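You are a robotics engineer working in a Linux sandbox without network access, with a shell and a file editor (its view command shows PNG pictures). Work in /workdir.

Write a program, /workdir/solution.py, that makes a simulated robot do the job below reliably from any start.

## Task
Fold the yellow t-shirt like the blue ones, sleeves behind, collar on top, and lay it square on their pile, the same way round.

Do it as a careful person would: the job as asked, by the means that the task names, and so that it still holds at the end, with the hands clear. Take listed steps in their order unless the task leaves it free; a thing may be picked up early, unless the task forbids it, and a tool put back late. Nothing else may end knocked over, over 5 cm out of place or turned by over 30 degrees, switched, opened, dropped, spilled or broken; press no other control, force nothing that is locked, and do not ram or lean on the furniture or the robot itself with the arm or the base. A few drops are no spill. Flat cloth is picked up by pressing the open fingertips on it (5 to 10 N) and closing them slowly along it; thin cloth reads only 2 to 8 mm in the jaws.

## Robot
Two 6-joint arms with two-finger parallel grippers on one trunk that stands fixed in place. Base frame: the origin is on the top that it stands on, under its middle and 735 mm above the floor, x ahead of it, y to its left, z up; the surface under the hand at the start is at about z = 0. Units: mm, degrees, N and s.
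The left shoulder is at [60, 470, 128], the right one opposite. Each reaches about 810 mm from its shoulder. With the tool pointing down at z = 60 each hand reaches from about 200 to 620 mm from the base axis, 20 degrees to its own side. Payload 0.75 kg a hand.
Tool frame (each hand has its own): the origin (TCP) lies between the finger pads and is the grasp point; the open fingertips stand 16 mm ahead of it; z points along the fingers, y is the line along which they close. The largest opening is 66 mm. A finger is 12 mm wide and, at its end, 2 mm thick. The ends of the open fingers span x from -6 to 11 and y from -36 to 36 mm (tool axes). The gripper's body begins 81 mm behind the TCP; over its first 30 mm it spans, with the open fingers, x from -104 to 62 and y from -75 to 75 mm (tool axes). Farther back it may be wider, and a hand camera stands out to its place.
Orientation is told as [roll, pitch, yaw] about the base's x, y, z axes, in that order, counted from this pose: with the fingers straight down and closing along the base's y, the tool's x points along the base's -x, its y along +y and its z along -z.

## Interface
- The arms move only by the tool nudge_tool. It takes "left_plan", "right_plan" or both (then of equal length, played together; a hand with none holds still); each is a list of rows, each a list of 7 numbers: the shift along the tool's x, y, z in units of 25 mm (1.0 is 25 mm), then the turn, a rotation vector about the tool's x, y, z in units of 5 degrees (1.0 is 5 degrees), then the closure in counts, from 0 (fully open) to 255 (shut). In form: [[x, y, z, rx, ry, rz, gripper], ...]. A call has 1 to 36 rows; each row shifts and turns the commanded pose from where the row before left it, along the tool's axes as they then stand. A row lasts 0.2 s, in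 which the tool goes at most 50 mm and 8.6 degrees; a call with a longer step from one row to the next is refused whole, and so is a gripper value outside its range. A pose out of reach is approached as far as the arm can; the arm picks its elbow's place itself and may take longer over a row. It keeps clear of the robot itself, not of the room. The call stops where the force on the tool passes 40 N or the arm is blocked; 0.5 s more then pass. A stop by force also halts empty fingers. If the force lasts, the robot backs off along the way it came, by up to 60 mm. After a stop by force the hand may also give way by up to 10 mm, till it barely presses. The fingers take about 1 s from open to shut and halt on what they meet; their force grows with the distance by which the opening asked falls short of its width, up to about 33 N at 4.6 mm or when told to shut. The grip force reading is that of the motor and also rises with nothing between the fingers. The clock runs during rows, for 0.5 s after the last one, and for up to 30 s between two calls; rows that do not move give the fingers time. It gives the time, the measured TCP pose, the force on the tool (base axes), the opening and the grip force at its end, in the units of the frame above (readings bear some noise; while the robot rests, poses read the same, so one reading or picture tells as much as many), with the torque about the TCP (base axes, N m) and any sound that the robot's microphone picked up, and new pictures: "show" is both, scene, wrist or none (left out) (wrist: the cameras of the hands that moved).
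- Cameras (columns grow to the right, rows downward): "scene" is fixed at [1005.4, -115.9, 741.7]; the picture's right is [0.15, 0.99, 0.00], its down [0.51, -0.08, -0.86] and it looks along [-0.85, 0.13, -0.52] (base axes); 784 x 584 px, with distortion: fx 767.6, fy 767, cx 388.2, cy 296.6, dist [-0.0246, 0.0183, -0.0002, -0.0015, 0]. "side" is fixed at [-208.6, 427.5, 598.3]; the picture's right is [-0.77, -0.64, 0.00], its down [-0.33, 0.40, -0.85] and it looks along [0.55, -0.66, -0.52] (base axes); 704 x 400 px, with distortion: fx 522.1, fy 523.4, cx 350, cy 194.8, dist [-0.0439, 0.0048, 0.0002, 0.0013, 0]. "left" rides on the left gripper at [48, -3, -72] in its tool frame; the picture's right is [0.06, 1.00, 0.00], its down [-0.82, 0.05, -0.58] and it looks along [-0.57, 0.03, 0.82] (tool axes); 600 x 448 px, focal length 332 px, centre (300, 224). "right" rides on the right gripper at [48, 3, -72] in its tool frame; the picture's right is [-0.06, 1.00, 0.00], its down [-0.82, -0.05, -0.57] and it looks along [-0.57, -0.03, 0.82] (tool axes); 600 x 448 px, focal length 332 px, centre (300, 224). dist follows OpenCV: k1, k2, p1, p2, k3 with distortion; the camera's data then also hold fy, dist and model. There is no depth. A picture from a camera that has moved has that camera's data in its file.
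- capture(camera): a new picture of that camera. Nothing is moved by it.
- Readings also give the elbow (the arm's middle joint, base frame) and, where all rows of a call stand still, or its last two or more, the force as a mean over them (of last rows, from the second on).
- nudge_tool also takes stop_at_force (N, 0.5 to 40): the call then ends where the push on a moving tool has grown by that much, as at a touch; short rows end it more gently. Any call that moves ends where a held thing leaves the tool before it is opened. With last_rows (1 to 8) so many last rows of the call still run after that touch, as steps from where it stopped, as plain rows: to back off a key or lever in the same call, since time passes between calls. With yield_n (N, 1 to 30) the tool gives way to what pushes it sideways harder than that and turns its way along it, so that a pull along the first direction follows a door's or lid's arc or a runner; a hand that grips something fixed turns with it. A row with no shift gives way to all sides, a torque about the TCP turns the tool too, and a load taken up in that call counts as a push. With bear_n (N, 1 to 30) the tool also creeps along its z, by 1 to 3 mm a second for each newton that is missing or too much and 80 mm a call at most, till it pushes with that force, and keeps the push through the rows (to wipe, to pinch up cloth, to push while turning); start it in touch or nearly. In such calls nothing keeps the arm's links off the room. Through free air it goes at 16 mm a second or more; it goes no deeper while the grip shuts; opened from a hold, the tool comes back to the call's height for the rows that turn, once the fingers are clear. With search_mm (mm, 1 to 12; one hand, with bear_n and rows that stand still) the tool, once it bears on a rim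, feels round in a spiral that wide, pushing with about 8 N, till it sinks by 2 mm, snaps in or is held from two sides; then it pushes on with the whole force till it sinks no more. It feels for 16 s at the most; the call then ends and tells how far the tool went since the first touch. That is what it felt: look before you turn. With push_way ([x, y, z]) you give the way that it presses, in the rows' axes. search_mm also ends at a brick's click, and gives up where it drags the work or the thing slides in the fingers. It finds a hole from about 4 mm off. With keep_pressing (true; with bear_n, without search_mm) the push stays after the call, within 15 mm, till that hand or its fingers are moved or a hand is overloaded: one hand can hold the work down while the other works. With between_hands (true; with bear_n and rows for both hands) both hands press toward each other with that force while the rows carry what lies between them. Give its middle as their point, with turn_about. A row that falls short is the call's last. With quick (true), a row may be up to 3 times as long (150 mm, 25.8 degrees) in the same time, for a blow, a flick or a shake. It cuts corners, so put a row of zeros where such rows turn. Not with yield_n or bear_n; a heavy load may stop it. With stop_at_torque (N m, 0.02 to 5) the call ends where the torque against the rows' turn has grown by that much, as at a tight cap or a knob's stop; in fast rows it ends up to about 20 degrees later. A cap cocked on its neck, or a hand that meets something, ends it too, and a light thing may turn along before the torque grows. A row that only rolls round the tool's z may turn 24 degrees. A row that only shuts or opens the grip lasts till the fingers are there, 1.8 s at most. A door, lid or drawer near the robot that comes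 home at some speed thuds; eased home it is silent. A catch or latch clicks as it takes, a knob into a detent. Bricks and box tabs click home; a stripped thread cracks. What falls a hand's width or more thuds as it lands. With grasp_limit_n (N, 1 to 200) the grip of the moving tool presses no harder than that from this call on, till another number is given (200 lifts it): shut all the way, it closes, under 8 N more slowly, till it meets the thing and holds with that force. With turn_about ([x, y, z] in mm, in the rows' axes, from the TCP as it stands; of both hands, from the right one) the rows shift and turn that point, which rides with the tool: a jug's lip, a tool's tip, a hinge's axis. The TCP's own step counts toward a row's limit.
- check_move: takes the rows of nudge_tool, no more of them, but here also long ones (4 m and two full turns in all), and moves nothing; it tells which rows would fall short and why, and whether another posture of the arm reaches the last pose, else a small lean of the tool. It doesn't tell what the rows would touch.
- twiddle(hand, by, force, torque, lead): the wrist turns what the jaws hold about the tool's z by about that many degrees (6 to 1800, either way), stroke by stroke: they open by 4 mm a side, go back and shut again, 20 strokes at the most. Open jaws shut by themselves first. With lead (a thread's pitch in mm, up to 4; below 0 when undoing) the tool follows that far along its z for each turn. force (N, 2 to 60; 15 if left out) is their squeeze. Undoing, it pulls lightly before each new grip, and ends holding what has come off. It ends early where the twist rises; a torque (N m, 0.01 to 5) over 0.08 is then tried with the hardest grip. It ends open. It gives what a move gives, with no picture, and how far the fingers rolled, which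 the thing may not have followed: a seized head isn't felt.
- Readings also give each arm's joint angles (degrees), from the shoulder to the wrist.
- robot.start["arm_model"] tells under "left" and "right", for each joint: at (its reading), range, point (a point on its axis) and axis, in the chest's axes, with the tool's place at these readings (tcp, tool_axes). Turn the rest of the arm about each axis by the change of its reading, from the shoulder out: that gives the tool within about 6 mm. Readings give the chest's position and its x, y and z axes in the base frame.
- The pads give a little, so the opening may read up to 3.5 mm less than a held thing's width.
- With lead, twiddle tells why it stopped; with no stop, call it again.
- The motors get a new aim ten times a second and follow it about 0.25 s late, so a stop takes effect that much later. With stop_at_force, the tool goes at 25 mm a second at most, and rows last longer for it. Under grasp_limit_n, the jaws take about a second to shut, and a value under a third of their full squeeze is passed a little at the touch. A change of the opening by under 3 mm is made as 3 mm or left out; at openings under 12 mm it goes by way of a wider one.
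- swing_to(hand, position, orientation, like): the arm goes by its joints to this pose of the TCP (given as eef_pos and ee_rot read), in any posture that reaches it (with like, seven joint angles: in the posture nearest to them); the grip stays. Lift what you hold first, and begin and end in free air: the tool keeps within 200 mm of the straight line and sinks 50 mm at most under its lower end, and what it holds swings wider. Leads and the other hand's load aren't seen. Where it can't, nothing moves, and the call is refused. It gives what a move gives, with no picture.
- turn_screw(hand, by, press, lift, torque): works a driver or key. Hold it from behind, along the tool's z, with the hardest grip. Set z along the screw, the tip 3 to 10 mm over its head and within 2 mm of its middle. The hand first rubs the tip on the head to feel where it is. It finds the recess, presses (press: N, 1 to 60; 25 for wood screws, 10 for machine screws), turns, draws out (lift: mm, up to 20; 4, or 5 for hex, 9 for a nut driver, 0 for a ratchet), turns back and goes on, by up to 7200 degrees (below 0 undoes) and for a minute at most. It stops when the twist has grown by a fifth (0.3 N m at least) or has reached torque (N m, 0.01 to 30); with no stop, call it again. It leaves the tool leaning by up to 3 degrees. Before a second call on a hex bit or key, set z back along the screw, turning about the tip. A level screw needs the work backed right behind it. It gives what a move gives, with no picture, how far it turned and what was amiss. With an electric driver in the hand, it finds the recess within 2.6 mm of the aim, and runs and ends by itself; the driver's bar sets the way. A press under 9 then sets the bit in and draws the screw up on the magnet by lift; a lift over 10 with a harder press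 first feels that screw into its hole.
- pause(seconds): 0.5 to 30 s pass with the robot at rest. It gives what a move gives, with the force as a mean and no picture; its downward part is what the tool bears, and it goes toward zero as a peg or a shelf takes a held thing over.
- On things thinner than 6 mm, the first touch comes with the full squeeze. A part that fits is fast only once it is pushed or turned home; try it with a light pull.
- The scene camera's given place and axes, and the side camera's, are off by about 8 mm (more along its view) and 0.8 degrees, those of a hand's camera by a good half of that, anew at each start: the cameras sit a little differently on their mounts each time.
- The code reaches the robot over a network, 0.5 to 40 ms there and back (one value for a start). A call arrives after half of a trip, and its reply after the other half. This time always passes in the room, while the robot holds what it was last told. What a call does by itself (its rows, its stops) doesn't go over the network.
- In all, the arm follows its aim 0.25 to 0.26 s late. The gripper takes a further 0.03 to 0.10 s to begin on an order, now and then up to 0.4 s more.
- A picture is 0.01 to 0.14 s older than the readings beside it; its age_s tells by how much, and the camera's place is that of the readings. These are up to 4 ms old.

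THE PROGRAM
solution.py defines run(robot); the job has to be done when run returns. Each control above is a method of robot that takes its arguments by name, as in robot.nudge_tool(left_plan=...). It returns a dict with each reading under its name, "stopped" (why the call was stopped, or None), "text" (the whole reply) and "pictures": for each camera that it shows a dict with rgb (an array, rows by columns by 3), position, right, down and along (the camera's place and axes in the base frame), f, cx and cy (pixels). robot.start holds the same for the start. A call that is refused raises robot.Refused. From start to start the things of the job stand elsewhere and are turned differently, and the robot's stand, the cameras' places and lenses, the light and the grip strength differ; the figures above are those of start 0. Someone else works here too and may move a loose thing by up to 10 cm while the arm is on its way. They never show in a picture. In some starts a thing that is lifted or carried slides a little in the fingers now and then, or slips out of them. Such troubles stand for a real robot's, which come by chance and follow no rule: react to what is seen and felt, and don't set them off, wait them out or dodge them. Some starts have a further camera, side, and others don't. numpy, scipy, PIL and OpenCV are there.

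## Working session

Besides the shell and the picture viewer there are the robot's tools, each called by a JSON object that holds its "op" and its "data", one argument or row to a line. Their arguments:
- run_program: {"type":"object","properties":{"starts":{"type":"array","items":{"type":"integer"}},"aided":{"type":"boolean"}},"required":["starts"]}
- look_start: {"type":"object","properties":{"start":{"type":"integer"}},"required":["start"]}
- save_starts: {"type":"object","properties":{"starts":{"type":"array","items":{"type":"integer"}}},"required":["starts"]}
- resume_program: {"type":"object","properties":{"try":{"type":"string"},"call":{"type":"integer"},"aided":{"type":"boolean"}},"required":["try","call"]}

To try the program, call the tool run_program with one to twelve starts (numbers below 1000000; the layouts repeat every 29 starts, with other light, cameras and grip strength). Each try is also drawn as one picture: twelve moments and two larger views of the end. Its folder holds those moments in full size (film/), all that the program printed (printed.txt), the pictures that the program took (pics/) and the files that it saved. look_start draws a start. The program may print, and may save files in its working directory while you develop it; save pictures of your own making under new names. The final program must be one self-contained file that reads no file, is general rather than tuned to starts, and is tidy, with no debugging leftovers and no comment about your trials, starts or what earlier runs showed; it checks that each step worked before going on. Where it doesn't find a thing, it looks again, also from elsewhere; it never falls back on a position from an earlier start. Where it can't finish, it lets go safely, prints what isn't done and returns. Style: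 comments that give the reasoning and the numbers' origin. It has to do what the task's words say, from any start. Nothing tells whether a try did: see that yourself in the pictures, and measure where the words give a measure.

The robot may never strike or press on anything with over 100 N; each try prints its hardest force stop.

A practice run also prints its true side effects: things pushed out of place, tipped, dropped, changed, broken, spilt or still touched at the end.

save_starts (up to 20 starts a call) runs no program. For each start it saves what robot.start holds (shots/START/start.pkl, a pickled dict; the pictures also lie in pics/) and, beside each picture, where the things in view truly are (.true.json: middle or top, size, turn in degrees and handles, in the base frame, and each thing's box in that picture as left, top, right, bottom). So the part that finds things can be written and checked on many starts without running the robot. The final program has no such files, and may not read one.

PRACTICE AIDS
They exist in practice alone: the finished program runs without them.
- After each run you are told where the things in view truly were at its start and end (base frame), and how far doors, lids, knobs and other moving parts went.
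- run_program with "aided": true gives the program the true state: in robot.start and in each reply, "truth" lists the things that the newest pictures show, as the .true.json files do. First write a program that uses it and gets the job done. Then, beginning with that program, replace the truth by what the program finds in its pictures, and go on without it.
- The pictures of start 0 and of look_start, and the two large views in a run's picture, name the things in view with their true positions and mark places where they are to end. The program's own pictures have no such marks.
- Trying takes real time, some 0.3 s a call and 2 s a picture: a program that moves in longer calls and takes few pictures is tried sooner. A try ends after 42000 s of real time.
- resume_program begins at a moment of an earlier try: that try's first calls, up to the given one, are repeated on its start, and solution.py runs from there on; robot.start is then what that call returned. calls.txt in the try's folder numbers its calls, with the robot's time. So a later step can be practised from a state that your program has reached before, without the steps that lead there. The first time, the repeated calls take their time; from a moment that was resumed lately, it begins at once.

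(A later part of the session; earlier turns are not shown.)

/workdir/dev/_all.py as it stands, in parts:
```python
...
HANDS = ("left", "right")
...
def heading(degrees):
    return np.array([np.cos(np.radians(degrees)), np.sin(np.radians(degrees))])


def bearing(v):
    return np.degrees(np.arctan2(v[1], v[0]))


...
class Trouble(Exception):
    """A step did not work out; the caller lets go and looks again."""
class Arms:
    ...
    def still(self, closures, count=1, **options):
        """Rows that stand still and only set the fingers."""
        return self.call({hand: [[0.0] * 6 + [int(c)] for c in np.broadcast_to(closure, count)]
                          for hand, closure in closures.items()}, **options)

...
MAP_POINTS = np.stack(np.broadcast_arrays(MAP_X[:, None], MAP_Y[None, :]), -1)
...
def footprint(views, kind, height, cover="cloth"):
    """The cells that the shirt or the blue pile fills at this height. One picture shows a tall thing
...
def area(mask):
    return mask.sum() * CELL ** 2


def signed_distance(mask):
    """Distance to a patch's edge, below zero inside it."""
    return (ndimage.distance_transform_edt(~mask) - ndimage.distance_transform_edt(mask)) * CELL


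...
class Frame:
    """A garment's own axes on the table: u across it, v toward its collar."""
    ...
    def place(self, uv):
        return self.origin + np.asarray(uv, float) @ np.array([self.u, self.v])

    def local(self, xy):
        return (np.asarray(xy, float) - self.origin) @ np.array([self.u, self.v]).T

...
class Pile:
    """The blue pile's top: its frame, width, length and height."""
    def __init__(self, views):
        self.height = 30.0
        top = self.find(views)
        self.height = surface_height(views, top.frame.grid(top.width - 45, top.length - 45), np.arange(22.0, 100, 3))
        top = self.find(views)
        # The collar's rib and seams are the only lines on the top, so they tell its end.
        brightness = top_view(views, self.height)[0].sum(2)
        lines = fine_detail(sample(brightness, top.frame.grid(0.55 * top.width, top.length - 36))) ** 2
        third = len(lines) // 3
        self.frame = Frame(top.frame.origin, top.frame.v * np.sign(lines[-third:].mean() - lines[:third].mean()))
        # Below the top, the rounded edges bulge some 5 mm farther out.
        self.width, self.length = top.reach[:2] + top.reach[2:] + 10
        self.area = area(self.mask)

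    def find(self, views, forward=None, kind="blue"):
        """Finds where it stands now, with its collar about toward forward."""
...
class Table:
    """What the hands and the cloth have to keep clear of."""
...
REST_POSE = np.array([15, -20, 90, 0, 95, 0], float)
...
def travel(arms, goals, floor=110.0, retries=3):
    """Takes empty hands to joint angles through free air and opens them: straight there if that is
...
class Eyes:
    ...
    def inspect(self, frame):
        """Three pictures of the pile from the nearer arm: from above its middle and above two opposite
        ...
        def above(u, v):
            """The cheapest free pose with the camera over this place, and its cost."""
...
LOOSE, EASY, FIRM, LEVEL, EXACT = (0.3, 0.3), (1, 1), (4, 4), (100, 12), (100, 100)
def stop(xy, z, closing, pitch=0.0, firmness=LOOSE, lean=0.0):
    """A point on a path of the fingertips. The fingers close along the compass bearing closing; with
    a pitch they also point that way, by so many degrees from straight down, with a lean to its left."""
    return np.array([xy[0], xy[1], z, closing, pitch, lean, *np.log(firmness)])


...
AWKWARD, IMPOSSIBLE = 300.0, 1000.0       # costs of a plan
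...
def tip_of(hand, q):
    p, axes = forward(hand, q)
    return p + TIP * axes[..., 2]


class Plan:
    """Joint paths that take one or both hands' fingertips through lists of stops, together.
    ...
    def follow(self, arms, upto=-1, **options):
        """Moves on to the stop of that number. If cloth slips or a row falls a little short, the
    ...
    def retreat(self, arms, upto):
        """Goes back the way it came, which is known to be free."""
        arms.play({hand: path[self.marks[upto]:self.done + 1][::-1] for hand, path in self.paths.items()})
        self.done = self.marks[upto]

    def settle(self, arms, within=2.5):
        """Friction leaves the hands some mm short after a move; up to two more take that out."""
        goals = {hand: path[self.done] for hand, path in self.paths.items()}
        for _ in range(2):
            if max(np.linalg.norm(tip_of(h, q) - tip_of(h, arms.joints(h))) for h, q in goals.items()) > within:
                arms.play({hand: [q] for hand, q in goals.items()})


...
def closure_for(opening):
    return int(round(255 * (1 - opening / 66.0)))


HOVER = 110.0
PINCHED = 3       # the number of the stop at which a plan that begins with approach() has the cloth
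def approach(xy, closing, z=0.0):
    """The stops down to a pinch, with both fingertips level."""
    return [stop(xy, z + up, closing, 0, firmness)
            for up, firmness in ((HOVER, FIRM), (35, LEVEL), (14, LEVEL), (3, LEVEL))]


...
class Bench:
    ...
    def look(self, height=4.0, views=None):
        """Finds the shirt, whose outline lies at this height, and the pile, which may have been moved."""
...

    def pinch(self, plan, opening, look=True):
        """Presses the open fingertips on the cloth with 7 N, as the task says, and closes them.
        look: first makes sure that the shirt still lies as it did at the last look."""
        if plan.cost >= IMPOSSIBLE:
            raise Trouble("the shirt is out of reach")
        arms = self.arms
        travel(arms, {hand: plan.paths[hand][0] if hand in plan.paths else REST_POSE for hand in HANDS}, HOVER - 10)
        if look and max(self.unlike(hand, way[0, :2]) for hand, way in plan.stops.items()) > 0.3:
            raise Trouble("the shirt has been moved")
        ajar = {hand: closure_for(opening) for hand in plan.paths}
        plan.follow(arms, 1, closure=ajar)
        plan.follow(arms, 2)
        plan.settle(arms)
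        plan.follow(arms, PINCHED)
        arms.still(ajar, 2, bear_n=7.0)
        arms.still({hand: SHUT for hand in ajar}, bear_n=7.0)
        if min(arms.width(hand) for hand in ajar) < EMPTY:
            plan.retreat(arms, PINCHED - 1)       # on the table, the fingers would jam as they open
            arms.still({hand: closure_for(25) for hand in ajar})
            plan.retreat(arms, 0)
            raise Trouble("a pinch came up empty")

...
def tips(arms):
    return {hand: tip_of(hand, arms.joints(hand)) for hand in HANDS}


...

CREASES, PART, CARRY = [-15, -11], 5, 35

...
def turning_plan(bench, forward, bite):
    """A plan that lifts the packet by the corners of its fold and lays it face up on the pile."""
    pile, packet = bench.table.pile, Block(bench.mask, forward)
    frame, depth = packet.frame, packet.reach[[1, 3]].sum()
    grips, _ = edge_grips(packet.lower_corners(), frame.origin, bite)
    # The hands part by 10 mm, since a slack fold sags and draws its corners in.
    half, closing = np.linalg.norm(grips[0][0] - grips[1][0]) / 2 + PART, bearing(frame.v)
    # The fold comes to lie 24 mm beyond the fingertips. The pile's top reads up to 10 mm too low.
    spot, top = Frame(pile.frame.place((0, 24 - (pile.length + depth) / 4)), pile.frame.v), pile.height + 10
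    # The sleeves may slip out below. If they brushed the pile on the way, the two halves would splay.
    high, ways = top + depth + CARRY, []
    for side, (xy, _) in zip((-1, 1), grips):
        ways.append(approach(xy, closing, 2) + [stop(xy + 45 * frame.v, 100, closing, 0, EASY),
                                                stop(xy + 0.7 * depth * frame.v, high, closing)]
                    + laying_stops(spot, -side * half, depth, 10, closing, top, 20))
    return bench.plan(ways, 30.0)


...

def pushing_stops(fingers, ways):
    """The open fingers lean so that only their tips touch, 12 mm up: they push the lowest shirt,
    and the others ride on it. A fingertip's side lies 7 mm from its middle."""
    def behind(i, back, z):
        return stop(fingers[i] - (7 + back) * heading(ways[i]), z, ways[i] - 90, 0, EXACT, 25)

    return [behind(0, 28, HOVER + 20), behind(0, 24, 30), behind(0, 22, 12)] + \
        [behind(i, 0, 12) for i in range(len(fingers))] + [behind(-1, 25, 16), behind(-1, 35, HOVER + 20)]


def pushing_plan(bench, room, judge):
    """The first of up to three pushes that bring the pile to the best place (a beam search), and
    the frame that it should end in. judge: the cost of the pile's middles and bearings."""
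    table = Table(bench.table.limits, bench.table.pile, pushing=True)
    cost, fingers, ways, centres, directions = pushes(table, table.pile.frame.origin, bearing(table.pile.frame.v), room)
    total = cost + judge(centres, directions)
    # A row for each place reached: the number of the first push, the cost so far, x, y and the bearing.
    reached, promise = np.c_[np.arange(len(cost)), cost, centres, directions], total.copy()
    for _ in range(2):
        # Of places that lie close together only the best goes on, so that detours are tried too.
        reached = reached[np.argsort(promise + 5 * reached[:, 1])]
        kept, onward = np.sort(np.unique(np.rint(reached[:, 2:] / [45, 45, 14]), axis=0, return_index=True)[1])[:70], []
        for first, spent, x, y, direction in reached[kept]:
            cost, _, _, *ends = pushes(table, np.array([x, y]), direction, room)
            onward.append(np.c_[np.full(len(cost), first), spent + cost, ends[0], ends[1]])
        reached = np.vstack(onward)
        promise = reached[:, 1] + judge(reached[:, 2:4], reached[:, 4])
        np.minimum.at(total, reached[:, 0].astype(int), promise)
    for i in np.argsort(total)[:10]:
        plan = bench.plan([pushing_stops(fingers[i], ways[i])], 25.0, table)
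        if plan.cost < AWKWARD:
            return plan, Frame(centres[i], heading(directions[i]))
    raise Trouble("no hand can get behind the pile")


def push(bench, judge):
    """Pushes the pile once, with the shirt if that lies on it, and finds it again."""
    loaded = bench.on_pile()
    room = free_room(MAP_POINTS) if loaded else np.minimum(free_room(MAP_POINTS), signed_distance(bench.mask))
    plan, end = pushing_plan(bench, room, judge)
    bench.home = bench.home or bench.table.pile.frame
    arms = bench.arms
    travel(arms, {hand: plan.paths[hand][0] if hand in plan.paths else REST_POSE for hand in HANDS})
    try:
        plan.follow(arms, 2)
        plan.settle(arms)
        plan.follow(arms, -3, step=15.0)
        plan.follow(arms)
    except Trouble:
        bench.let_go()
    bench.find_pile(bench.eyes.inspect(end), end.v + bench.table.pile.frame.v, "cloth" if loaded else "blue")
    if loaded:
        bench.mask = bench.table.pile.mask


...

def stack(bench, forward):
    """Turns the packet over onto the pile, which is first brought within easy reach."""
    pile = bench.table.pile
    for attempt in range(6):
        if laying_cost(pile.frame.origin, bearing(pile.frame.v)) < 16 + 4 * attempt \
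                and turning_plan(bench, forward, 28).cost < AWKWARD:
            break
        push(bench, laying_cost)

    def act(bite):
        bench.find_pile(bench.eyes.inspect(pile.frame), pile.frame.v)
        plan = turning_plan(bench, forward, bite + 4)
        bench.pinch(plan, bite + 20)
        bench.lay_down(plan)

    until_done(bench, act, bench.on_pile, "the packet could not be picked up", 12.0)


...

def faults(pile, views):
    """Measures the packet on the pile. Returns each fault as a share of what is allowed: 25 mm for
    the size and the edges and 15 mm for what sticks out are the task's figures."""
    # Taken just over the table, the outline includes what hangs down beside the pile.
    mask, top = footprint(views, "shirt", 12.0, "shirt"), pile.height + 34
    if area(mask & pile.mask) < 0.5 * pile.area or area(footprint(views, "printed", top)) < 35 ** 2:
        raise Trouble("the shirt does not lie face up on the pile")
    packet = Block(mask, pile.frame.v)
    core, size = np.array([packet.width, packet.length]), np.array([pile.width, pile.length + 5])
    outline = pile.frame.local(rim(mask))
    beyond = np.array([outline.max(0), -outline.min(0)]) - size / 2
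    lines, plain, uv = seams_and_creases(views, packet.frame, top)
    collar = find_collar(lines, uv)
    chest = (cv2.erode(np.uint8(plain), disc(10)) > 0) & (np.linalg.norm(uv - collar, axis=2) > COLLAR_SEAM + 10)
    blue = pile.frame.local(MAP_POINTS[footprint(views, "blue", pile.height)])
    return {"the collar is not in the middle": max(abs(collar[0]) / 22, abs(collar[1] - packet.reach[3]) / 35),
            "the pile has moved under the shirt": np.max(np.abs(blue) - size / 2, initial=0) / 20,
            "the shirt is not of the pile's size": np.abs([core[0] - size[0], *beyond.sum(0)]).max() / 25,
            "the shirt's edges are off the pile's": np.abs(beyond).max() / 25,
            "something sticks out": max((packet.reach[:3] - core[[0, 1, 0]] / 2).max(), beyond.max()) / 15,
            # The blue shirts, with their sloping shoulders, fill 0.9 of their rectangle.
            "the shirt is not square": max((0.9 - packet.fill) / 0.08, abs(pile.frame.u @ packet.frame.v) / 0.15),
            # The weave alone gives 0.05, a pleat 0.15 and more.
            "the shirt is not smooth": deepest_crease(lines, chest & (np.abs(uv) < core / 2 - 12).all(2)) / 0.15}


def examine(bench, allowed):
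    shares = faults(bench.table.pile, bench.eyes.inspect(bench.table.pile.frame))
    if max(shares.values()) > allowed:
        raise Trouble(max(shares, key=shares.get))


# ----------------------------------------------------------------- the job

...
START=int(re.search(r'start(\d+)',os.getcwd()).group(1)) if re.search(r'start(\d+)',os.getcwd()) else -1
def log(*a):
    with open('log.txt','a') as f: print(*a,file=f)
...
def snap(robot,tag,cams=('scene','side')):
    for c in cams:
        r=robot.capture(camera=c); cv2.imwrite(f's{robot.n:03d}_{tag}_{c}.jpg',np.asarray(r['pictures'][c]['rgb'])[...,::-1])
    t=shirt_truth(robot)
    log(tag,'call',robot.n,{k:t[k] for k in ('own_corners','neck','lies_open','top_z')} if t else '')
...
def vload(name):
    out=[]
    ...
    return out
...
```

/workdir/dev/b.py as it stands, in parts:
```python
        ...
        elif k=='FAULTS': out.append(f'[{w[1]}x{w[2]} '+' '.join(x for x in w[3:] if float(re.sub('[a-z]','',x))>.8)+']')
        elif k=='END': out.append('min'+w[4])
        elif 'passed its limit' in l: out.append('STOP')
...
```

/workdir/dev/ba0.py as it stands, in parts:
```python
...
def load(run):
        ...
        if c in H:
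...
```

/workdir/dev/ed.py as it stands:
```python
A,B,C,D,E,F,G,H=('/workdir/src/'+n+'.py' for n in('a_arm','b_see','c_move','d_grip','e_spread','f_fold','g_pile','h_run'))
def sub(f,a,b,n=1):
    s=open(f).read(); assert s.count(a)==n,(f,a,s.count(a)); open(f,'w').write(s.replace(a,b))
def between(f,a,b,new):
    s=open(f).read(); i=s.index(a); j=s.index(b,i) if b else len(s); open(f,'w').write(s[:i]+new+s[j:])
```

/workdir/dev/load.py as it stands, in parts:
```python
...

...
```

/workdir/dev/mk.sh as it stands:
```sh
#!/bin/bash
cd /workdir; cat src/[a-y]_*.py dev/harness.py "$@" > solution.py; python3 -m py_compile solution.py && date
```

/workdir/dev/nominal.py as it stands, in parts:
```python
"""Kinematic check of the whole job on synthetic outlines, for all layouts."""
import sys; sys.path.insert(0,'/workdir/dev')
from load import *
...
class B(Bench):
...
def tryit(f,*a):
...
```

View /workdir/view/a.jpg

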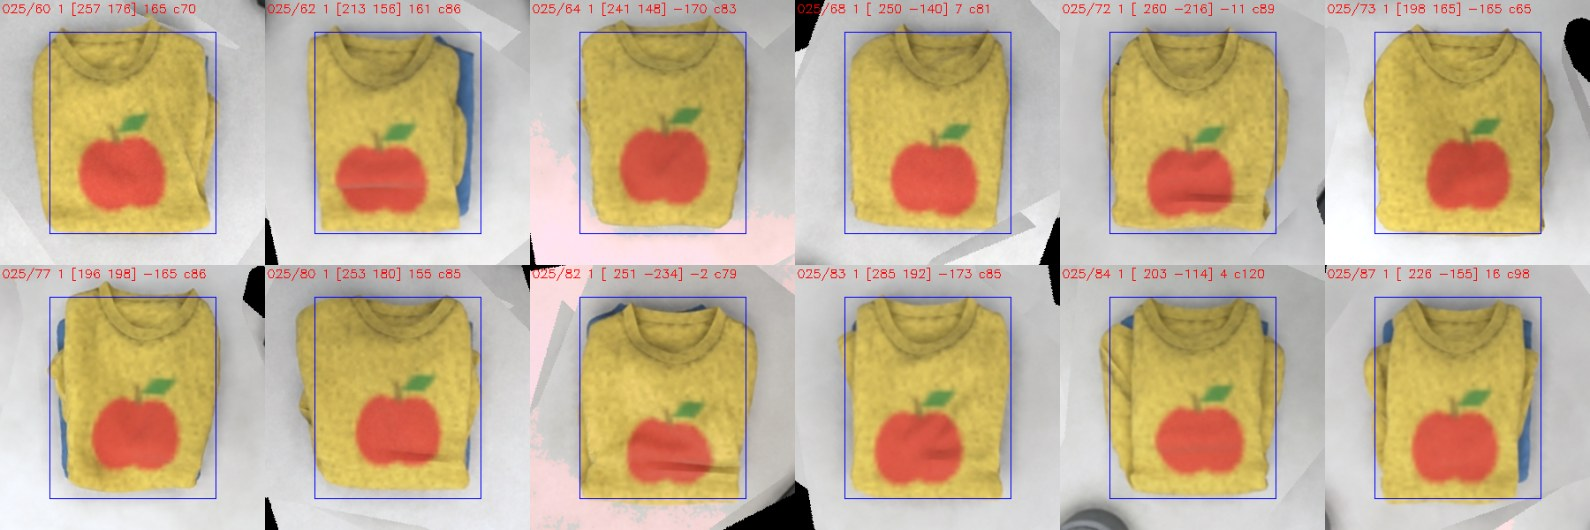

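```bash
cd /workdir && cat > /tmp/e.py <<'E'
import sys; sys.path.insert(0,'/workdir/dev')
from ed import *
sub(F,"CREASES, PART, CARRY = [-15, -11], 5, 35","CREASES, PART, CARRY, DRAG, PAUSE = [-17, -6], 5, 35, 25, True")
sub(F,"-side * half, depth, 10, closing, top, 20)","-side * half, depth, DRAG, closing, pile.top, 22)")
sub(F,'''    # The fold comes to lie 24 mm beyond the fingertips. The pile's top reads up to 10 mm too low.
    spot, top = Frame(pile.frame.place((0, 24 - (pile.length + depth) / 4)), pile.frame.v), pile.height + 10
''','''    # The fold comes to lie 23 mm beyond the fingertips.
    spot = Frame(pile.frame.place((0, 23 - (pile.length + depth) / 4)), pile.frame.v)
''')
sub(F,"high, ways = top + depth + CARRY, []","high, ways = pile.top + depth + CARRY, []")
sub(B,"        self.area = area(self.mask)\n","        self.area = area(self.mask)\n        self.top = self.height + 10       # where it bears a load, which is up to 10 mm higher than it looks\n")
between(G,"def pushing_stops","def pushing_plan",'''def poke(xy, z, way):
    """A stop at which the open fingers, side by side, touch a place from behind. They lean so that only
    their tips touch. A fingertip's side lies 7 mm from its middle."""
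    return stop(xy - 7 * heading(way), z, way - 90, 0, EXACT, 25)


def pushing_stops(fingers, ways):
    """At 14 mm up the fingers push the lowest shirt, and the others ride on it."""
    def behind(i, back, z):
        return poke(fingers[i] - back * heading(ways[i]), z, ways[i])

    return [behind(0, 28, HOVER + 20), behind(0, 24, 30), behind(0, 22, 14)] + \\
        [behind(i, 0, 14) for i in range(len(fingers))] + [behind(-1, 25, 18), behind(-1, 35, HOVER + 20)]


''')
sub(G,'''    travel(arms, {hand: plan.paths[hand][0] if hand in plan.paths else REST_POSE for hand in HANDS})
''','''    bench.go_to_start(plan)
''')
between(D,"    def pinch(self, plan, opening","        if look and max",'''    def go_to_start(self, plan):
        if plan.cost >= IMPOSSIBLE:
            raise Trouble("the shirt is out of reach")
        travel(self.arms, {hand: plan.paths[hand][0] if hand in plan.paths else REST_POSE for hand in HANDS}, HOVER - 10)

    def pinch(self, plan, opening, look=True):
        """Presses the open fingertips on the cloth with 7 N, as the task says, and closes them.
        look: first makes sure that the shirt still lies as it did at the last look."""
        arms = self.arms
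        self.go_to_start(plan)
''')
sub(G,'''def stack(bench, forward):''','''def feel_top(bench):
    """Touches the pile to learn its height better than the pictures tell it."""
    pile, arms = bench.table.pile, bench.arms
    plan = bench.plan([approach(pile.frame.origin, bearing(pile.frame.v), pile.top + 8)])
    bench.go_to_start(plan)
    plan.follow(arms, 2)
    plan.follow(arms)
    hand, = plan.paths
    arms.still({hand: 0}, 12, bear_n=4.0)
    pile.top = np.clip(tips(arms)[hand][2], pile.height, pile.height + 20)
    plan.retreat(arms, 0)


def stack(bench, forward):''')
sub(G,'''        push(bench, laying_cost)

''','''        push(bench, laying_cost)
    feel_top(bench)

''')
sub(G,'''        bench.pinch(plan, bite + 20)
''','''        bench.pinch(plan, bite + 20)
        if PAUSE:
            plan.follow(bench.arms, PINCHED + 3)       # the rest after a call lets it stop swinging
''')
between(H,"def examine","# ----------------------------------------------------------------- the job",'''def worst_bulge(pile, mask):
    """Of the packet's two sides, the one that bulges most: by how much, the side, where along it, and
    how far out its edge ought to be."""
    points, bulges = pile.frame.local(MAP_POINTS[mask]), []
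    along = np.arange(15 - pile.length / 2, pile.length / 2 - 20, 4.0)
    for side in (-1, 1):
        out = np.array([np.max(side * points[np.abs(points[:, 1] - v) < 3, 0], initial=0) for v in along])
        edge = np.clip(np.percentile(out, 35), pile.width / 2 - 12, pile.width / 2)
        bulges.append((out.max() - edge, side, np.average(along, weights=np.exp((out - out.max()) / 3)), edge))
    return max(bulges)


def tuck_in(bench, bulge, side, v, edge):
    """Lifts what hangs over the pile's side and pushes it in under the chest, just over the pile's top.
    The fingers go 14 mm too far, since the cloth springs back."""
    pile, arms = bench.table.pile, bench.arms
    out, beside = max(edge + bulge, pile.width / 2) + 16, pile.width / 2 + 8
    plan = bench.plan([[poke(pile.frame.place((side * u, v)), pile.top + z, bearing(-side * pile.frame.u)) for u, z in (
        (out + 10, 90), (out, 15), (out, -8), (beside, 4), (beside, TUCK), (edge - 14, TUCK), (out, 14), (out + 10, 90))]],
        25.0, Table(bench.table.limits, pile, pushing=True))
    bench.go_to_start(plan)
    plan.follow(arms, 1, closure={hand: closure_for(40) for hand in plan.paths})
    plan.follow(arms, 4, step=10.0)
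    plan.settle(arms)
    plan.follow(arms, 5, step=10.0)
    plan.settle(arms)
    plan.follow(arms)


TUCK = 10


def examine(bench, allowed, tucks=0):
    """Makes sure that the shirt lies neatly on the pile, and first tucks in its sides so many times at most."""
    pile = bench.table.pile
    views = bench.eyes.inspect(pile.frame)
    shares = faults(pile, views)
    for _ in range(tucks):
        bulge = worst_bulge(pile, silhouette(views))
        if bulge[0] < 8:
            break
        tuck_in(bench, *bulge)
        views = bench.eyes.inspect(pile.frame)
        shares = faults(pile, views)
    if max(shares.values()) > allowed:
        raise Trouble(max(shares, key=shares.get))


''')
sub(H,"    examine(bench, allowed)\n","    examine(bench, allowed, 5)\n")
sub(H,'''    # Taken just over the table, the outline includes what hangs down beside the pile.
    mask, top = footprint(views, "shirt", 12.0, "shirt"), pile.height + 34
''','''    mask, top = silhouette(views), pile.height + 34
''')
sub(H,"def faults(",'''def silhouette(views):
    """The packet as seen from above. Taken just over the table, it includes what hangs down beside the pile."""
    return footprint(views, "shirt", 12.0, "shirt")


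def faults(''')
sub(H,'''MAP_POINTS[footprint(views, "blue", pile.height)])''','''MAP_POINTS[footprint(views, "blue", pile.height) & (signed_distance(pile.mask) < 45)])''')
E
python3 /tmp/e.py; cat > dev/x.py <<'E'
ALLOWANCES=(0.85,)
PAUSE=START%2==0
_ft,_wb,_ti,_se=feel_top,worst_bulge,tuck_in,Plan.settle
def feel_top(b): _ft(b); log('FELT',b.table.pile.top,b.table.pile.height)
def worst_bulge(*a): r=_wb(*a); log('BULGE',np.round(r)); return r
def settle2(s,arms,*a):
    _se(s,arms,*a)
    if sys._getframe(1).f_code.co_name=='tuck_in':
        h,=s.paths; log('TUCK',h,round(s.cost),tips(arms)[h].round(),tip_of(h,s.paths[h][s.done]).round())
        if s.done==s.marks[5] and SNAP: snap(arms.robot,'tuck',('scene',h))
Plan.settle=settle2
SNAP=True
E
bash dev/mk.sh dev/e15.py dev/x.py; cat > /tmp/k.py <<'E'
import sys; sys.path.insert(0,'/workdir/dev')
from nominal import *
for d in sorted(glob.glob('runs/025_*')):
    D=pickle.load(open(d+'/pile1.pkl','rb')); p=Pile.__new__(Pile); p.__dict__.update(D); p.frame=Frame(*D['frame']); p.top=42.
    vs=vload(d+'/v_laid1.pkl'); b=B(Table(np.array(eval(re.search(r'PILE .*(\[\[.*\]\])',open(d+'/log.txt').read())[1])),p)); out=[]
    def g(plan): out.append(f'{list(plan.paths)[0][0]}{plan.cost:.0f}'); raise StopIteration
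    b.go_to_start=g; w=worst_bulge(p,silhouette(vs)); tryit(feel_top,b)
    for s in(-1,1): tryit(tuck_in,b,20,s,60,90)
    print(d[-2:],np.round(w),out,np.round(list(faults(p,vs).values()),1))
E
python3 /tmp/k.py
```

```text
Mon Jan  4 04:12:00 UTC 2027
60 [27. -1. 42. 94.] ['l0', 'r1', 'l1'] [0.6 0.  1.2 1.1 1.8 0.4 0.4]
62 [ 9. -1. 49. 92.] ['l0', 'l90', 'l2'] [0.3 0.  1.2 0.9 0.6 0.2 0.4]
64 [16. -1. 24. 82.] ['l0', 'r1', 'l8'] [0.3 0.  0.7 0.9 1.5 0.5 0.4]
68 [ 8.  1. 31. 88.] ['r0', 'l1', 'r1'] [0.7 0.  0.6 0.6 1.  0.4 0.6]
72 [22.  1. 38. 94.] ['r0', 'r6', 'r1'] [0.4 0.  1.2 0.9 1.5 0.6 0.8]
73 [20. -1. 25. 91.] ['l0', 'r1', 'l37'] [0.7 0.  1.3 0.7 1.3 0.7 0.7]
77 [17.  1. 62. 82.] ['l0', 'r1', 'l139'] [0.4 0.  1.  0.9 1.5 1.2 0.5]
80 [29. -1. 41. 94.] ['l0', 'l11', 'l1'] [1.3 0.  1.2 1.1 1.9 0.7 0.6]
82 [13.  1. 38. 94.] ['r0', 'r1', 'r1'] [0.4 0.  0.6 0.5 0.9 0.5 1. ]
83 [20. -1. 51. 82.] ['l0', 'r1', 'l6'] [0.3 0.  1.  0.3 1.5 0.7 0.5]
84 [18. -1. 37. 94.] ['r0', 'l1', 'r1'] [0.3 0.  1.1 0.7 1.2 0.7 0.9]
87 [14. -1. 37. 92.] ['r0', 'l1', 'r1'] [0.4 0.  1.1 0.4 1.2 1.1 0.3]
```

{"op": "run_program", "data": {
  "starts": [88,90,92,94,95,96,98,99,100,103,105,107],
  "aided": true
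}}

```text
start 88: the program ran to its end; ended at 535 s after 281 calls; force stops 0; side effects: none; picture: runs/026_start88/film.png
truly, at the start (base frame, mm): yellow t-shirt middle [304.0, 53.0, 31.0], its own corners (two of the hem, then the upper outer ends) [[338.0, 52.0, 8.0], [316.0, 68.0, 1.0], [278.0, 153.0, 1.0], [295.0, -51.0, 2.0]], the middle of its top edge [257.0, 51.0, 2.0], 21% lying open; folded blue t-shirt middle [315.0, 444.0, 31.0], turned 82.0 degrees; folded blue t-shirt middle [313.0, 446.0, 10.0], turned 81.0 degrees
truly, at the end (base frame, mm): yellow t-shirt middle [328.0, 433.0, 58.0], its own corners (two of the hem, then the upper outer ends) [[236.0, 397.0, 51.0], [281.0, 465.0, 48.0], [296.0, 423.0, 65.0], [308.0, 453.0, 60.0]], the middle of its top edge [204.0, 453.0, 43.0], 25% lying open; folded blue t-shirt middle [315.0, 437.0, 31.0], turned 79.0 degrees; folded blue t-shirt middle [313.0, 436.0, 10.0], turned 78.0 degrees
Not done: the shirt is not of the pile's size

start 90: the program ran to its end; ended at 555 s after 317 calls; force stops 0; side effects: none; picture: runs/026_start90/film.png
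truly, at the start (base frame, mm): yellow t-shirt middle [149.0, 183.0, 31.0], its own corners (two of the hem, then the upper outer ends) [[120.0, 166.0, 8.0], [146.0, 164.0, 1.0], [221.0, 107.0, 1.0], [106.0, 277.0, 2.0]], the middle of its top edge [190.0, 207.0, 2.0], 22% lying open; folded blue t-shirt middle [167.0, -238.0, 31.0], turned -70.0 degrees; folded blue t-shirt middle [170.0, -239.0, 10.0], turned -71.0 degrees
truly, at the end (base frame, mm): yellow t-shirt middle [164.0, -251.0, 54.0], its own corners (two of the hem, then the upper outer ends) [[220.0, -154.0, 50.0], [263.0, -321.0, 29.0], [206.0, -261.0, 58.0], [204.0, -217.0, 46.0]], the middle of its top edge [277.0, -220.0, 43.0], 30% lying open; folded blue t-shirt middle [175.0, -236.0, 31.0], turned -72.0 degrees; folded blue t-shirt middle [176.0, -236.0, 10.0], turned -73.0 degrees
Not done: something sticks out

start 92: the program ran to its end; ended at 503 s after 274 calls; force stops 0; side effects: none; picture: runs/026_start92/film.png
truly, at the start (base frame, mm): yellow t-shirt middle [314.0, 115.0, 31.0], its own corners (two of the hem, then the upper outer ends) [[347.0, 124.0, 8.0], [322.0, 133.0, 1.0], [265.0, 207.0, 1.0], [332.0, 13.0, 2.0]], the middle of its top edge [269.0, 103.0, 2.0], 21% lying open; folded blue t-shirt middle [310.0, 334.0, 31.0], turned 58.0 degrees; folded blue t-shirt middle [310.0, 337.0, 10.0], turned 57.0 degrees
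truly, at the end (base frame, mm): yellow t-shirt middle [330.0, 331.0, 58.0], its own corners (two of the hem, then the upper outer ends) [[225.0, 331.0, 43.0], [289.0, 414.0, 55.0], [278.0, 340.0, 59.0], [329.0, 391.0, 58.0]], the middle of its top edge [242.0, 408.0, 43.0], 27% lying open; folded blue t-shirt middle [324.0, 341.0, 31.0], turned 53.0 degrees; folded blue t-shirt middle [325.0, 345.0, 10.0], turned 52.0 degrees
The shirt is folded and lies on the pile.

start 94: the program ran to its end; ended at 473 s after 262 calls; force stops 0; side effects: none; picture: runs/026_start94/film.png
truly, at the start (base frame, mm): yellow t-shirt middle [220.0, 141.0, 31.0], its own corners (two of the hem, then the upper outer ends) [[188.0, 130.0, 8.0], [213.0, 123.0, 1.0], [275.0, 52.0, 1.0], [196.0, 241.0, 2.0]], the middle of its top edge [264.0, 156.0, 2.0], 22% lying open; folded blue t-shirt middle [162.0, -197.0, 31.0], turned -69.0 degrees; folded blue t-shirt middle [165.0, -198.0, 10.0], turned -70.0 degrees
truly, at the end (base frame, mm): yellow t-shirt middle [141.0, -211.0, 58.0], its own corners (two of the hem, then the upper outer ends) [[202.0, -108.0, 50.0], [230.0, -231.0, 48.0], [172.0, -195.0, 67.0], [184.0, -210.0, 48.0]], the middle of its top edge [240.0, -161.0, 43.0], 26% lying open; folded blue t-shirt middle [161.0, -201.0, 31.0], turned -69.0 degrees; folded blue t-shirt middle [165.0, -200.0, 10.0], turned -70.0 degrees
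The shirt is folded and lies on the pile.

start 95: the program ran to its end; ended at 588 s after 331 calls; force stops 0; side effects: none; picture: runs/026_start95/film.png
truly, at the start (base frame, mm): yellow t-shirt middle [364.0, -190.0, 31.0], its own corners (two of the hem, then the upper outer ends) [[398.0, -192.0, 8.0], [377.0, -176.0, 1.0], [344.0, -88.0, 1.0], [349.0, -293.0, 2.0]], the middle of its top edge [317.0, -189.0, 2.0], 22% lying open; folded blue t-shirt middle [254.0, 247.0, 31.0], turned 56.0 degrees; folded blue t-shirt middle [253.0, 251.0, 10.0], turned 55.0 degrees
truly, at the end (base frame, mm): yellow t-shirt middle [264.0, 233.0, 58.0], its own corners (two of the hem, then the upper outer ends) [[147.0, 203.0, 48.0], [212.0, 287.0, 55.0], [239.0, 257.0, 65.0], [244.0, 265.0, 51.0]], the middle of its top edge [172.0, 299.0, 43.0], 24% lying open; folded blue t-shirt middle [256.0, 249.0, 31.0], turned 57.0 degrees; folded blue t-shirt middle [254.0, 248.0, 10.0], turned 57.0 degrees
Not done: the shirt is not of the pile's size

start 96: the program ran to its end; ended at 512 s after 297 calls; force stops 0; side effects: none; picture: runs/026_start96/film.png
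truly, at the start (base frame, mm): yellow t-shirt middle [205.0, 213.0, 31.0], its own corners (two of the hem, then the upper outer ends) [[171.0, 216.0, 8.0], [192.0, 199.0, 1.0], [224.0, 111.0, 1.0], [221.0, 316.0, 2.0]], the middle of its top edge [252.0, 211.0, 2.0], 21% lying open; folded blue t-shirt middle [161.0, -188.0, 31.0], turned -112.0 degrees; folded blue t-shirt middle [163.0, -191.0, 10.0], turned -113.0 degrees
truly, at the end (base frame, mm): yellow t-shirt middle [144.0, -178.0, 52.0], its own corners (two of the hem, then the upper outer ends) [[259.0, -102.0, 18.0], [193.0, -286.0, 45.0], [203.0, -171.0, 55.0], [171.0, -207.0, 47.0]], the middle of its top edge [261.0, -220.0, 43.0], 32% lying open; folded blue t-shirt middle [161.0, -188.0, 31.0], turned -112.0 degrees; folded blue t-shirt middle [163.0, -191.0, 10.0], turned -113.0 degrees
Not done: something sticks out

start 98: the program ran to its end; ended at 710 s after 378 calls; force stops 0; side effects: none; picture: runs/026_start98/film.png
truly, at the start (base frame, mm): yellow t-shirt middle [291.0, -48.0, 31.0], its own corners (two of the hem, then the upper outer ends) [[321.0, -32.0, 8.0], [294.0, -29.0, 1.0], [221.0, 29.0, 1.0], [332.0, -142.0, 2.0]], the middle of its top edge [250.0, -71.0, 2.0], 21% lying open; folded blue t-shirt middle [286.0, 370.0, 31.0], turned 113.0 degrees; folded blue t-shirt middle [283.0, 371.0, 10.0], turned 112.0 degrees
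truly, at the end (base frame, mm): yellow t-shirt middle [319.0, 343.0, 58.0], its own corners (two of the hem, then the upper outer ends) [[259.0, 298.0, 43.0], [255.0, 359.0, 47.0], [267.0, 304.0, 55.0], [272.0, 342.0, 55.0]], the middle of its top edge [197.0, 304.0, 44.0], 28% lying open; folded blue t-shirt middle [304.0, 348.0, 31.0], turned 112.0 degrees; folded blue t-shirt middle [307.0, 349.0, 10.0], turned 110.0 degrees
Not done: something sticks out; the pile is not back in its place

start 99: the program ran to its end; ended at 557 s after 310 calls; force stops 0; side effects: none; picture: runs/026_start99/film.png
truly, at the start (base frame, mm): yellow t-shirt middle [243.0, 78.0, 31.0], its own corners (two of the hem, then the upper outer ends) [[268.0, 100.0, 8.0], [242.0, 97.0, 1.0], [156.0, 136.0, 1.0], [305.0, -5.0, 2.0]], the middle of its top edge [208.0, 46.0, 2.0], 21% lying open; folded blue t-shirt middle [295.0, 347.0, 31.0], turned 69.0 degrees; folded blue t-shirt middle [293.0, 350.0, 10.0], turned 68.0 degrees
truly, at the end (base frame, mm): yellow t-shirt middle [312.0, 348.0, 58.0], its own corners (two of the hem, then the upper outer ends) [[233.0, 348.0, 47.0], [265.0, 415.0, 49.0], [264.0, 343.0, 66.0], [278.0, 405.0, 65.0]], the middle of its top edge [201.0, 389.0, 43.0], 26% lying open; folded blue t-shirt middle [296.0, 355.0, 31.0], turned 68.0 degrees; folded blue t-shirt middle [294.0, 355.0, 10.0], turned 68.0 degrees
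Not done: the shirt is not of the pile's size

start 100: the program ran to its end; ended at 593 s after 334 calls; force stops 0; side effects: none; picture: runs/026_start100/film.png
truly, at the start (base frame, mm): yellow t-shirt middle [131.0, 150.0, 31.0], its own corners (two of the hem, then the upper outer ends) [[98.0, 147.0, 8.0], [121.0, 134.0, 1.0], [167.0, 52.0, 1.0], [130.0, 254.0, 2.0]], the middle of its top edge [178.0, 156.0, 2.0], 21% lying open; folded blue t-shirt middle [152.0, -234.0, 31.0], turned -66.0 degrees; folded blue t-shirt middle [156.0, -235.0, 10.0], turned -67.0 degrees
truly, at the end (base frame, mm): yellow t-shirt middle [142.0, -237.0, 54.0], its own corners (two of the hem, then the upper outer ends) [[139.0, -105.0, 15.0], [242.0, -286.0, 43.0], [226.0, -226.0, 43.0], [185.0, -235.0, 47.0]], the middle of its top edge [258.0, -188.0, 43.0], 32% lying open; folded blue t-shirt middle [160.0, -222.0, 31.0], turned -67.0 degrees; folded blue t-shirt middle [163.0, -225.0, 10.0], turned -69.0 degrees
Not done: the collar is not in the middle

start 103: the program ran to its end; ended at 655 s after 355 calls; force stops 0; side effects: none; picture: runs/026_start103/film.png
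truly, at the start (base frame, mm): yellow t-shirt middle [82.0, 224.0, 31.0], its own corners (two of the hem, then the upper outer ends) [[49.0, 222.0, 8.0], [72.0, 209.0, 1.0], [115.0, 126.0, 1.0], [83.0, 328.0, 2.0]], the middle of its top edge [129.0, 229.0, 2.0], 21% lying open; folded blue t-shirt middle [169.0, -194.0, 31.0], turned -103.0 degrees; folded blue t-shirt middle [171.0, -197.0, 10.0], turned -104.0 degrees
truly, at the end (base frame, mm): yellow t-shirt middle [117.0, -170.0, 58.0], its own corners (two of the hem, then the upper outer ends) [[180.0, -153.0, 50.0], [177.0, -263.0, 47.0], [179.0, -149.0, 78.0], [158.0, -178.0, 53.0]], the middle of its top edge [233.0, -185.0, 43.0], 26% lying open; folded blue t-shirt middle [137.0, -179.0, 31.0], turned -103.0 degrees; folded blue t-shirt middle [134.0, -177.0, 10.0], turned -104.0 degrees
Not done: the shirt is not of the pile's size; an arm was stopped on its way

start 105: the program ran to its end; ended at 433 s after 246 calls; force stops 0; side effects: none; picture: runs/026_start105/film.png
truly, at the start (base frame, mm): yellow t-shirt middle [299.0, -197.0, 31.0], its own corners (two of the hem, then the upper outer ends) [[332.0, -189.0, 8.0], [307.0, -179.0, 1.0], [251.0, -104.0, 1.0], [314.0, -299.0, 2.0]], the middle of its top edge [254.0, -208.0, 2.0], 22% lying open; folded blue t-shirt middle [202.0, 221.0, 31.0], turned 81.0 degrees; folded blue t-shirt middle [200.0, 223.0, 10.0], turned 80.0 degrees
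truly, at the end (base frame, mm): yellow t-shirt middle [221.0, 217.0, 57.0], its own corners (two of the hem, then the upper outer ends) [[122.0, 133.0, 44.0], [156.0, 293.0, 43.0], [174.0, 193.0, 53.0], [167.0, 214.0, 48.0]], the middle of its top edge [112.0, 227.0, 43.0], 27% lying open; folded blue t-shirt middle [202.0, 222.0, 31.0], turned 81.0 degrees; folded blue t-shirt middle [200.0, 224.0, 10.0], turned 80.0 degrees
Not done: the shirt is not smooth

start 107: the program ran to its end; ended at 547 s after 294 calls; force stops 0; side effects: none; picture: runs/026_start107/film.png
truly, at the start (base frame, mm): yellow t-shirt middle [257.0, -32.0, 31.0], its own corners (two of the hem, then the upper outer ends) [[291.0, -33.0, 8.0], [269.0, -17.0, 1.0], [231.0, 69.0, 1.0], [248.0, -136.0, 2.0]], the middle of its top edge [210.0, -33.0, 2.0], 22% lying open; folded blue t-shirt middle [303.0, 320.0, 31.0], turned 112.0 degrees; folded blue t-shirt middle [300.0, 321.0, 10.0], turned 110.0 degrees
truly, at the end (base frame, mm): yellow t-shirt middle [322.0, 331.0, 57.0], its own corners (two of the hem, then the upper outer ends) [[276.0, 269.0, 46.0], [273.0, 358.0, 57.0], [304.0, 272.0, 67.0], [246.0, 333.0, 45.0]], the middle of its top edge [195.0, 307.0, 43.0], 28% lying open; folded blue t-shirt middle [305.0, 328.0, 31.0], turned 108.0 degrees; folded blue t-shirt middle [305.0, 326.0, 10.0], turned 108.0 degrees
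Not done: the collar is not in the middle
```

```bash
cd /workdir; sed -i "s/        elif k=='END'/        elif k=='BULGE': out.append('b%d\/%d'%tuple(map(float,re.findall(r'-?[\\\\d.]+',l)[:2])))\n        elif k=='FELT': out.append('felt%.0f\/%.0f'%(float(w[1]),float(w[2])))\n        elif k=='END'/" dev/b.py; python3 dev/b.py 026 88 90 92 94 95 96 98 99 100 103 105 107 | sed 's/| 1o^ m1.. tips w... | 2o^ m.. //' | cut -c1-520; python3 dev/laid.py 160 10 'runs/026_*'
```

```text
== 88 hem w291 | 3o m11 hem w316 | 4o m8 | 5S 223x415 | 6S 140x420 | 7H 143x211 push push push felt41/34 | 8P^ [155x225 size1.32] b5/-1 !not of pile's size | 9B^ push push min72
== 90 hem w313 | 3o m4 | 4S 227x422 | 5S 162x423 | 6S 159x423 | 7H 171x203 push felt41/34 | 8P^ [200x222 size1.22 edge1.27 out2.12 smooth0.86] b32/1 [195x220 edge0.84 out1.40] b22/1 [193x221 edge0.85 out1.42] b22/1 [193x221 edge0.83 out1.39] b21/1 [193x220 size0.82 edge0.84 out1.39] b22/1 [193x222 out1.32] !something sticks out | 9B^ push min69
== 92 hem w313 | 3o m5 | 4S 224x403 | 5S 158x423 | 6H 170x197 push felt40/31 | 7P^ [168x216 out1.44] b22/-1 [168x218 ] b7/-1 | 8B^ push push push [172x221 ] min69
== 94 hem w304 | 3o m5 | 4S 233x414 | 5S 147x417 | 6S 147x417 | 7H 157x199 felt41/34 | 8P^ [171x212 ] b12/-1 [172x211 smooth0.95] b13/-1 [170x211 smooth0.98] b9/1 [169x212 ] b7/1 min68
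== 95 hem w310 | 3o m6 | 4S 226x416 | 5S 136x419 | 6H 142x201 push push felt39/34 | 7P^ [150x210 size1.50 out0.93] b11/-1 [152x211 size1.42 out1.11] b14/-1 [153x211 size1.38 out1.06] b14/-1 [153x212 size1.38 out1.13] b15/-1 [153x212 size1.38 out1.06] b13/-1 [153x212 size1.38 out1.05] !not of pile's size | 8B^ push push min72
== 96 hem w292 | 3o m6 | 4S 228x421 | 5S 178x422 | 6S 173x418 | 7H 186x199 felt39/34 | 8P^ [204x221 size2.00 edge1.32 out2.20] b34/-1 [202x223 size1.41 out1.29] b20/-1 [204x222 size1.69 edge1.03 out1.72] b27/-1 [204x223 size1.80 edge1.15 out1.91] b29/-1 [205x223 size1.78 edge1.12 out1.86] b29/-1 [205x223 size1.76 edge1.10 out1.84] !something sticks out min73
== 98 hem w309 | 3o m7 | 4S 212x428 | 5S 149x423 | 6H 168x203 push felt40/37 | 7P^ [173x230 out1.00] b17/-1 [172x230 out1.01] b16/1 [172x230 out0.86] b16/-1 [170x229 col0.93 out0.87] b16/-1 [171x230 col0.95 out0.86] b15/-1 [171x229 out0.93] !something sticks out | 8B^ push push push push push push push !pile not back in its p min81
== 99 hem w306 | 3o m8 hem w305 | 4o m5 | 5S 228x409 !empty | 6S 227x415 | 7S 140x414 | 8H 148x213 push felt43/37 | 9P^ [157x225 size1.11 out1.48] b24/1 [156x227 size1.15] b9/1 [155x229 size1.19] b4/1 !not of pile's size | 10B^ push push min77
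== 100 hem w295 | 3o m7 | 4S 228x417 | 5S 172x425 | 6S 168x424 | 7H 182x206 push felt38/31 | 8P^ [209x224 col0.91 size2.81 edge1.61 out2.68 sq1.35] b41/1 [203x226 size2.27 edge1.25 out2.08 sq1.13] b32/-1 [205x228 size2.08 edge1.06 out1.77 sq1.08 smooth0.94] b27/-1 [204x227 size2.20 edge1.18 out1.98 sq1.25 smooth0.87] b30/-1 [204x227 size1.69 edge1.02 out1.69 smooth1.39] b26/1 [204x227 col2.27 size1.81 edge1.06 out1.77 sq0.88 smooth1.00] !collar not in middle | 9B^ push push min78
== 103 | 1o^ m101 push | 2o^ m101 push | 3o^ m101 tips2109 FETCH | 4o m88 tips w421 | 5o^ m34 hem w304 | 6o m7 | 7S 212x431 | 8S 141x420 !empty | 9H 150x405 | 10H 158x198 push felt38/31 | 11P^ [171x213 out0.93] b13/1 [168x213 size0.82] b11/-1 [167x216 size0.86] b6/-1 !not of pile's size | 12B^ push push push push !an arm stopped on its  min80
== 105 hem w306 | 3o m8 | 4S 209x428 | 5S 138x423 | 6H 157x195 felt42/40 | 7P^ [184x212 out1.29 smooth1.07] b20/-1 [181x212 out0.84 smooth1.32] b13/-1 [181x212 smooth1.25] b11/-1 [178x212 smooth1.22] b8/-1 !not smooth min74
== 107 hem w308 | 3o m5 | 4S 230x420 | 5S 161x428 | 6H 171x207 push felt37/34 | 7P^ [179x223 col1.27 out0.86] b10/1 [176x223 col1.59 out0.88] b10/1 [173x224 col1.41 out0.89] b7/-1 !collar not in middle | 8B^ push push push push min65
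```

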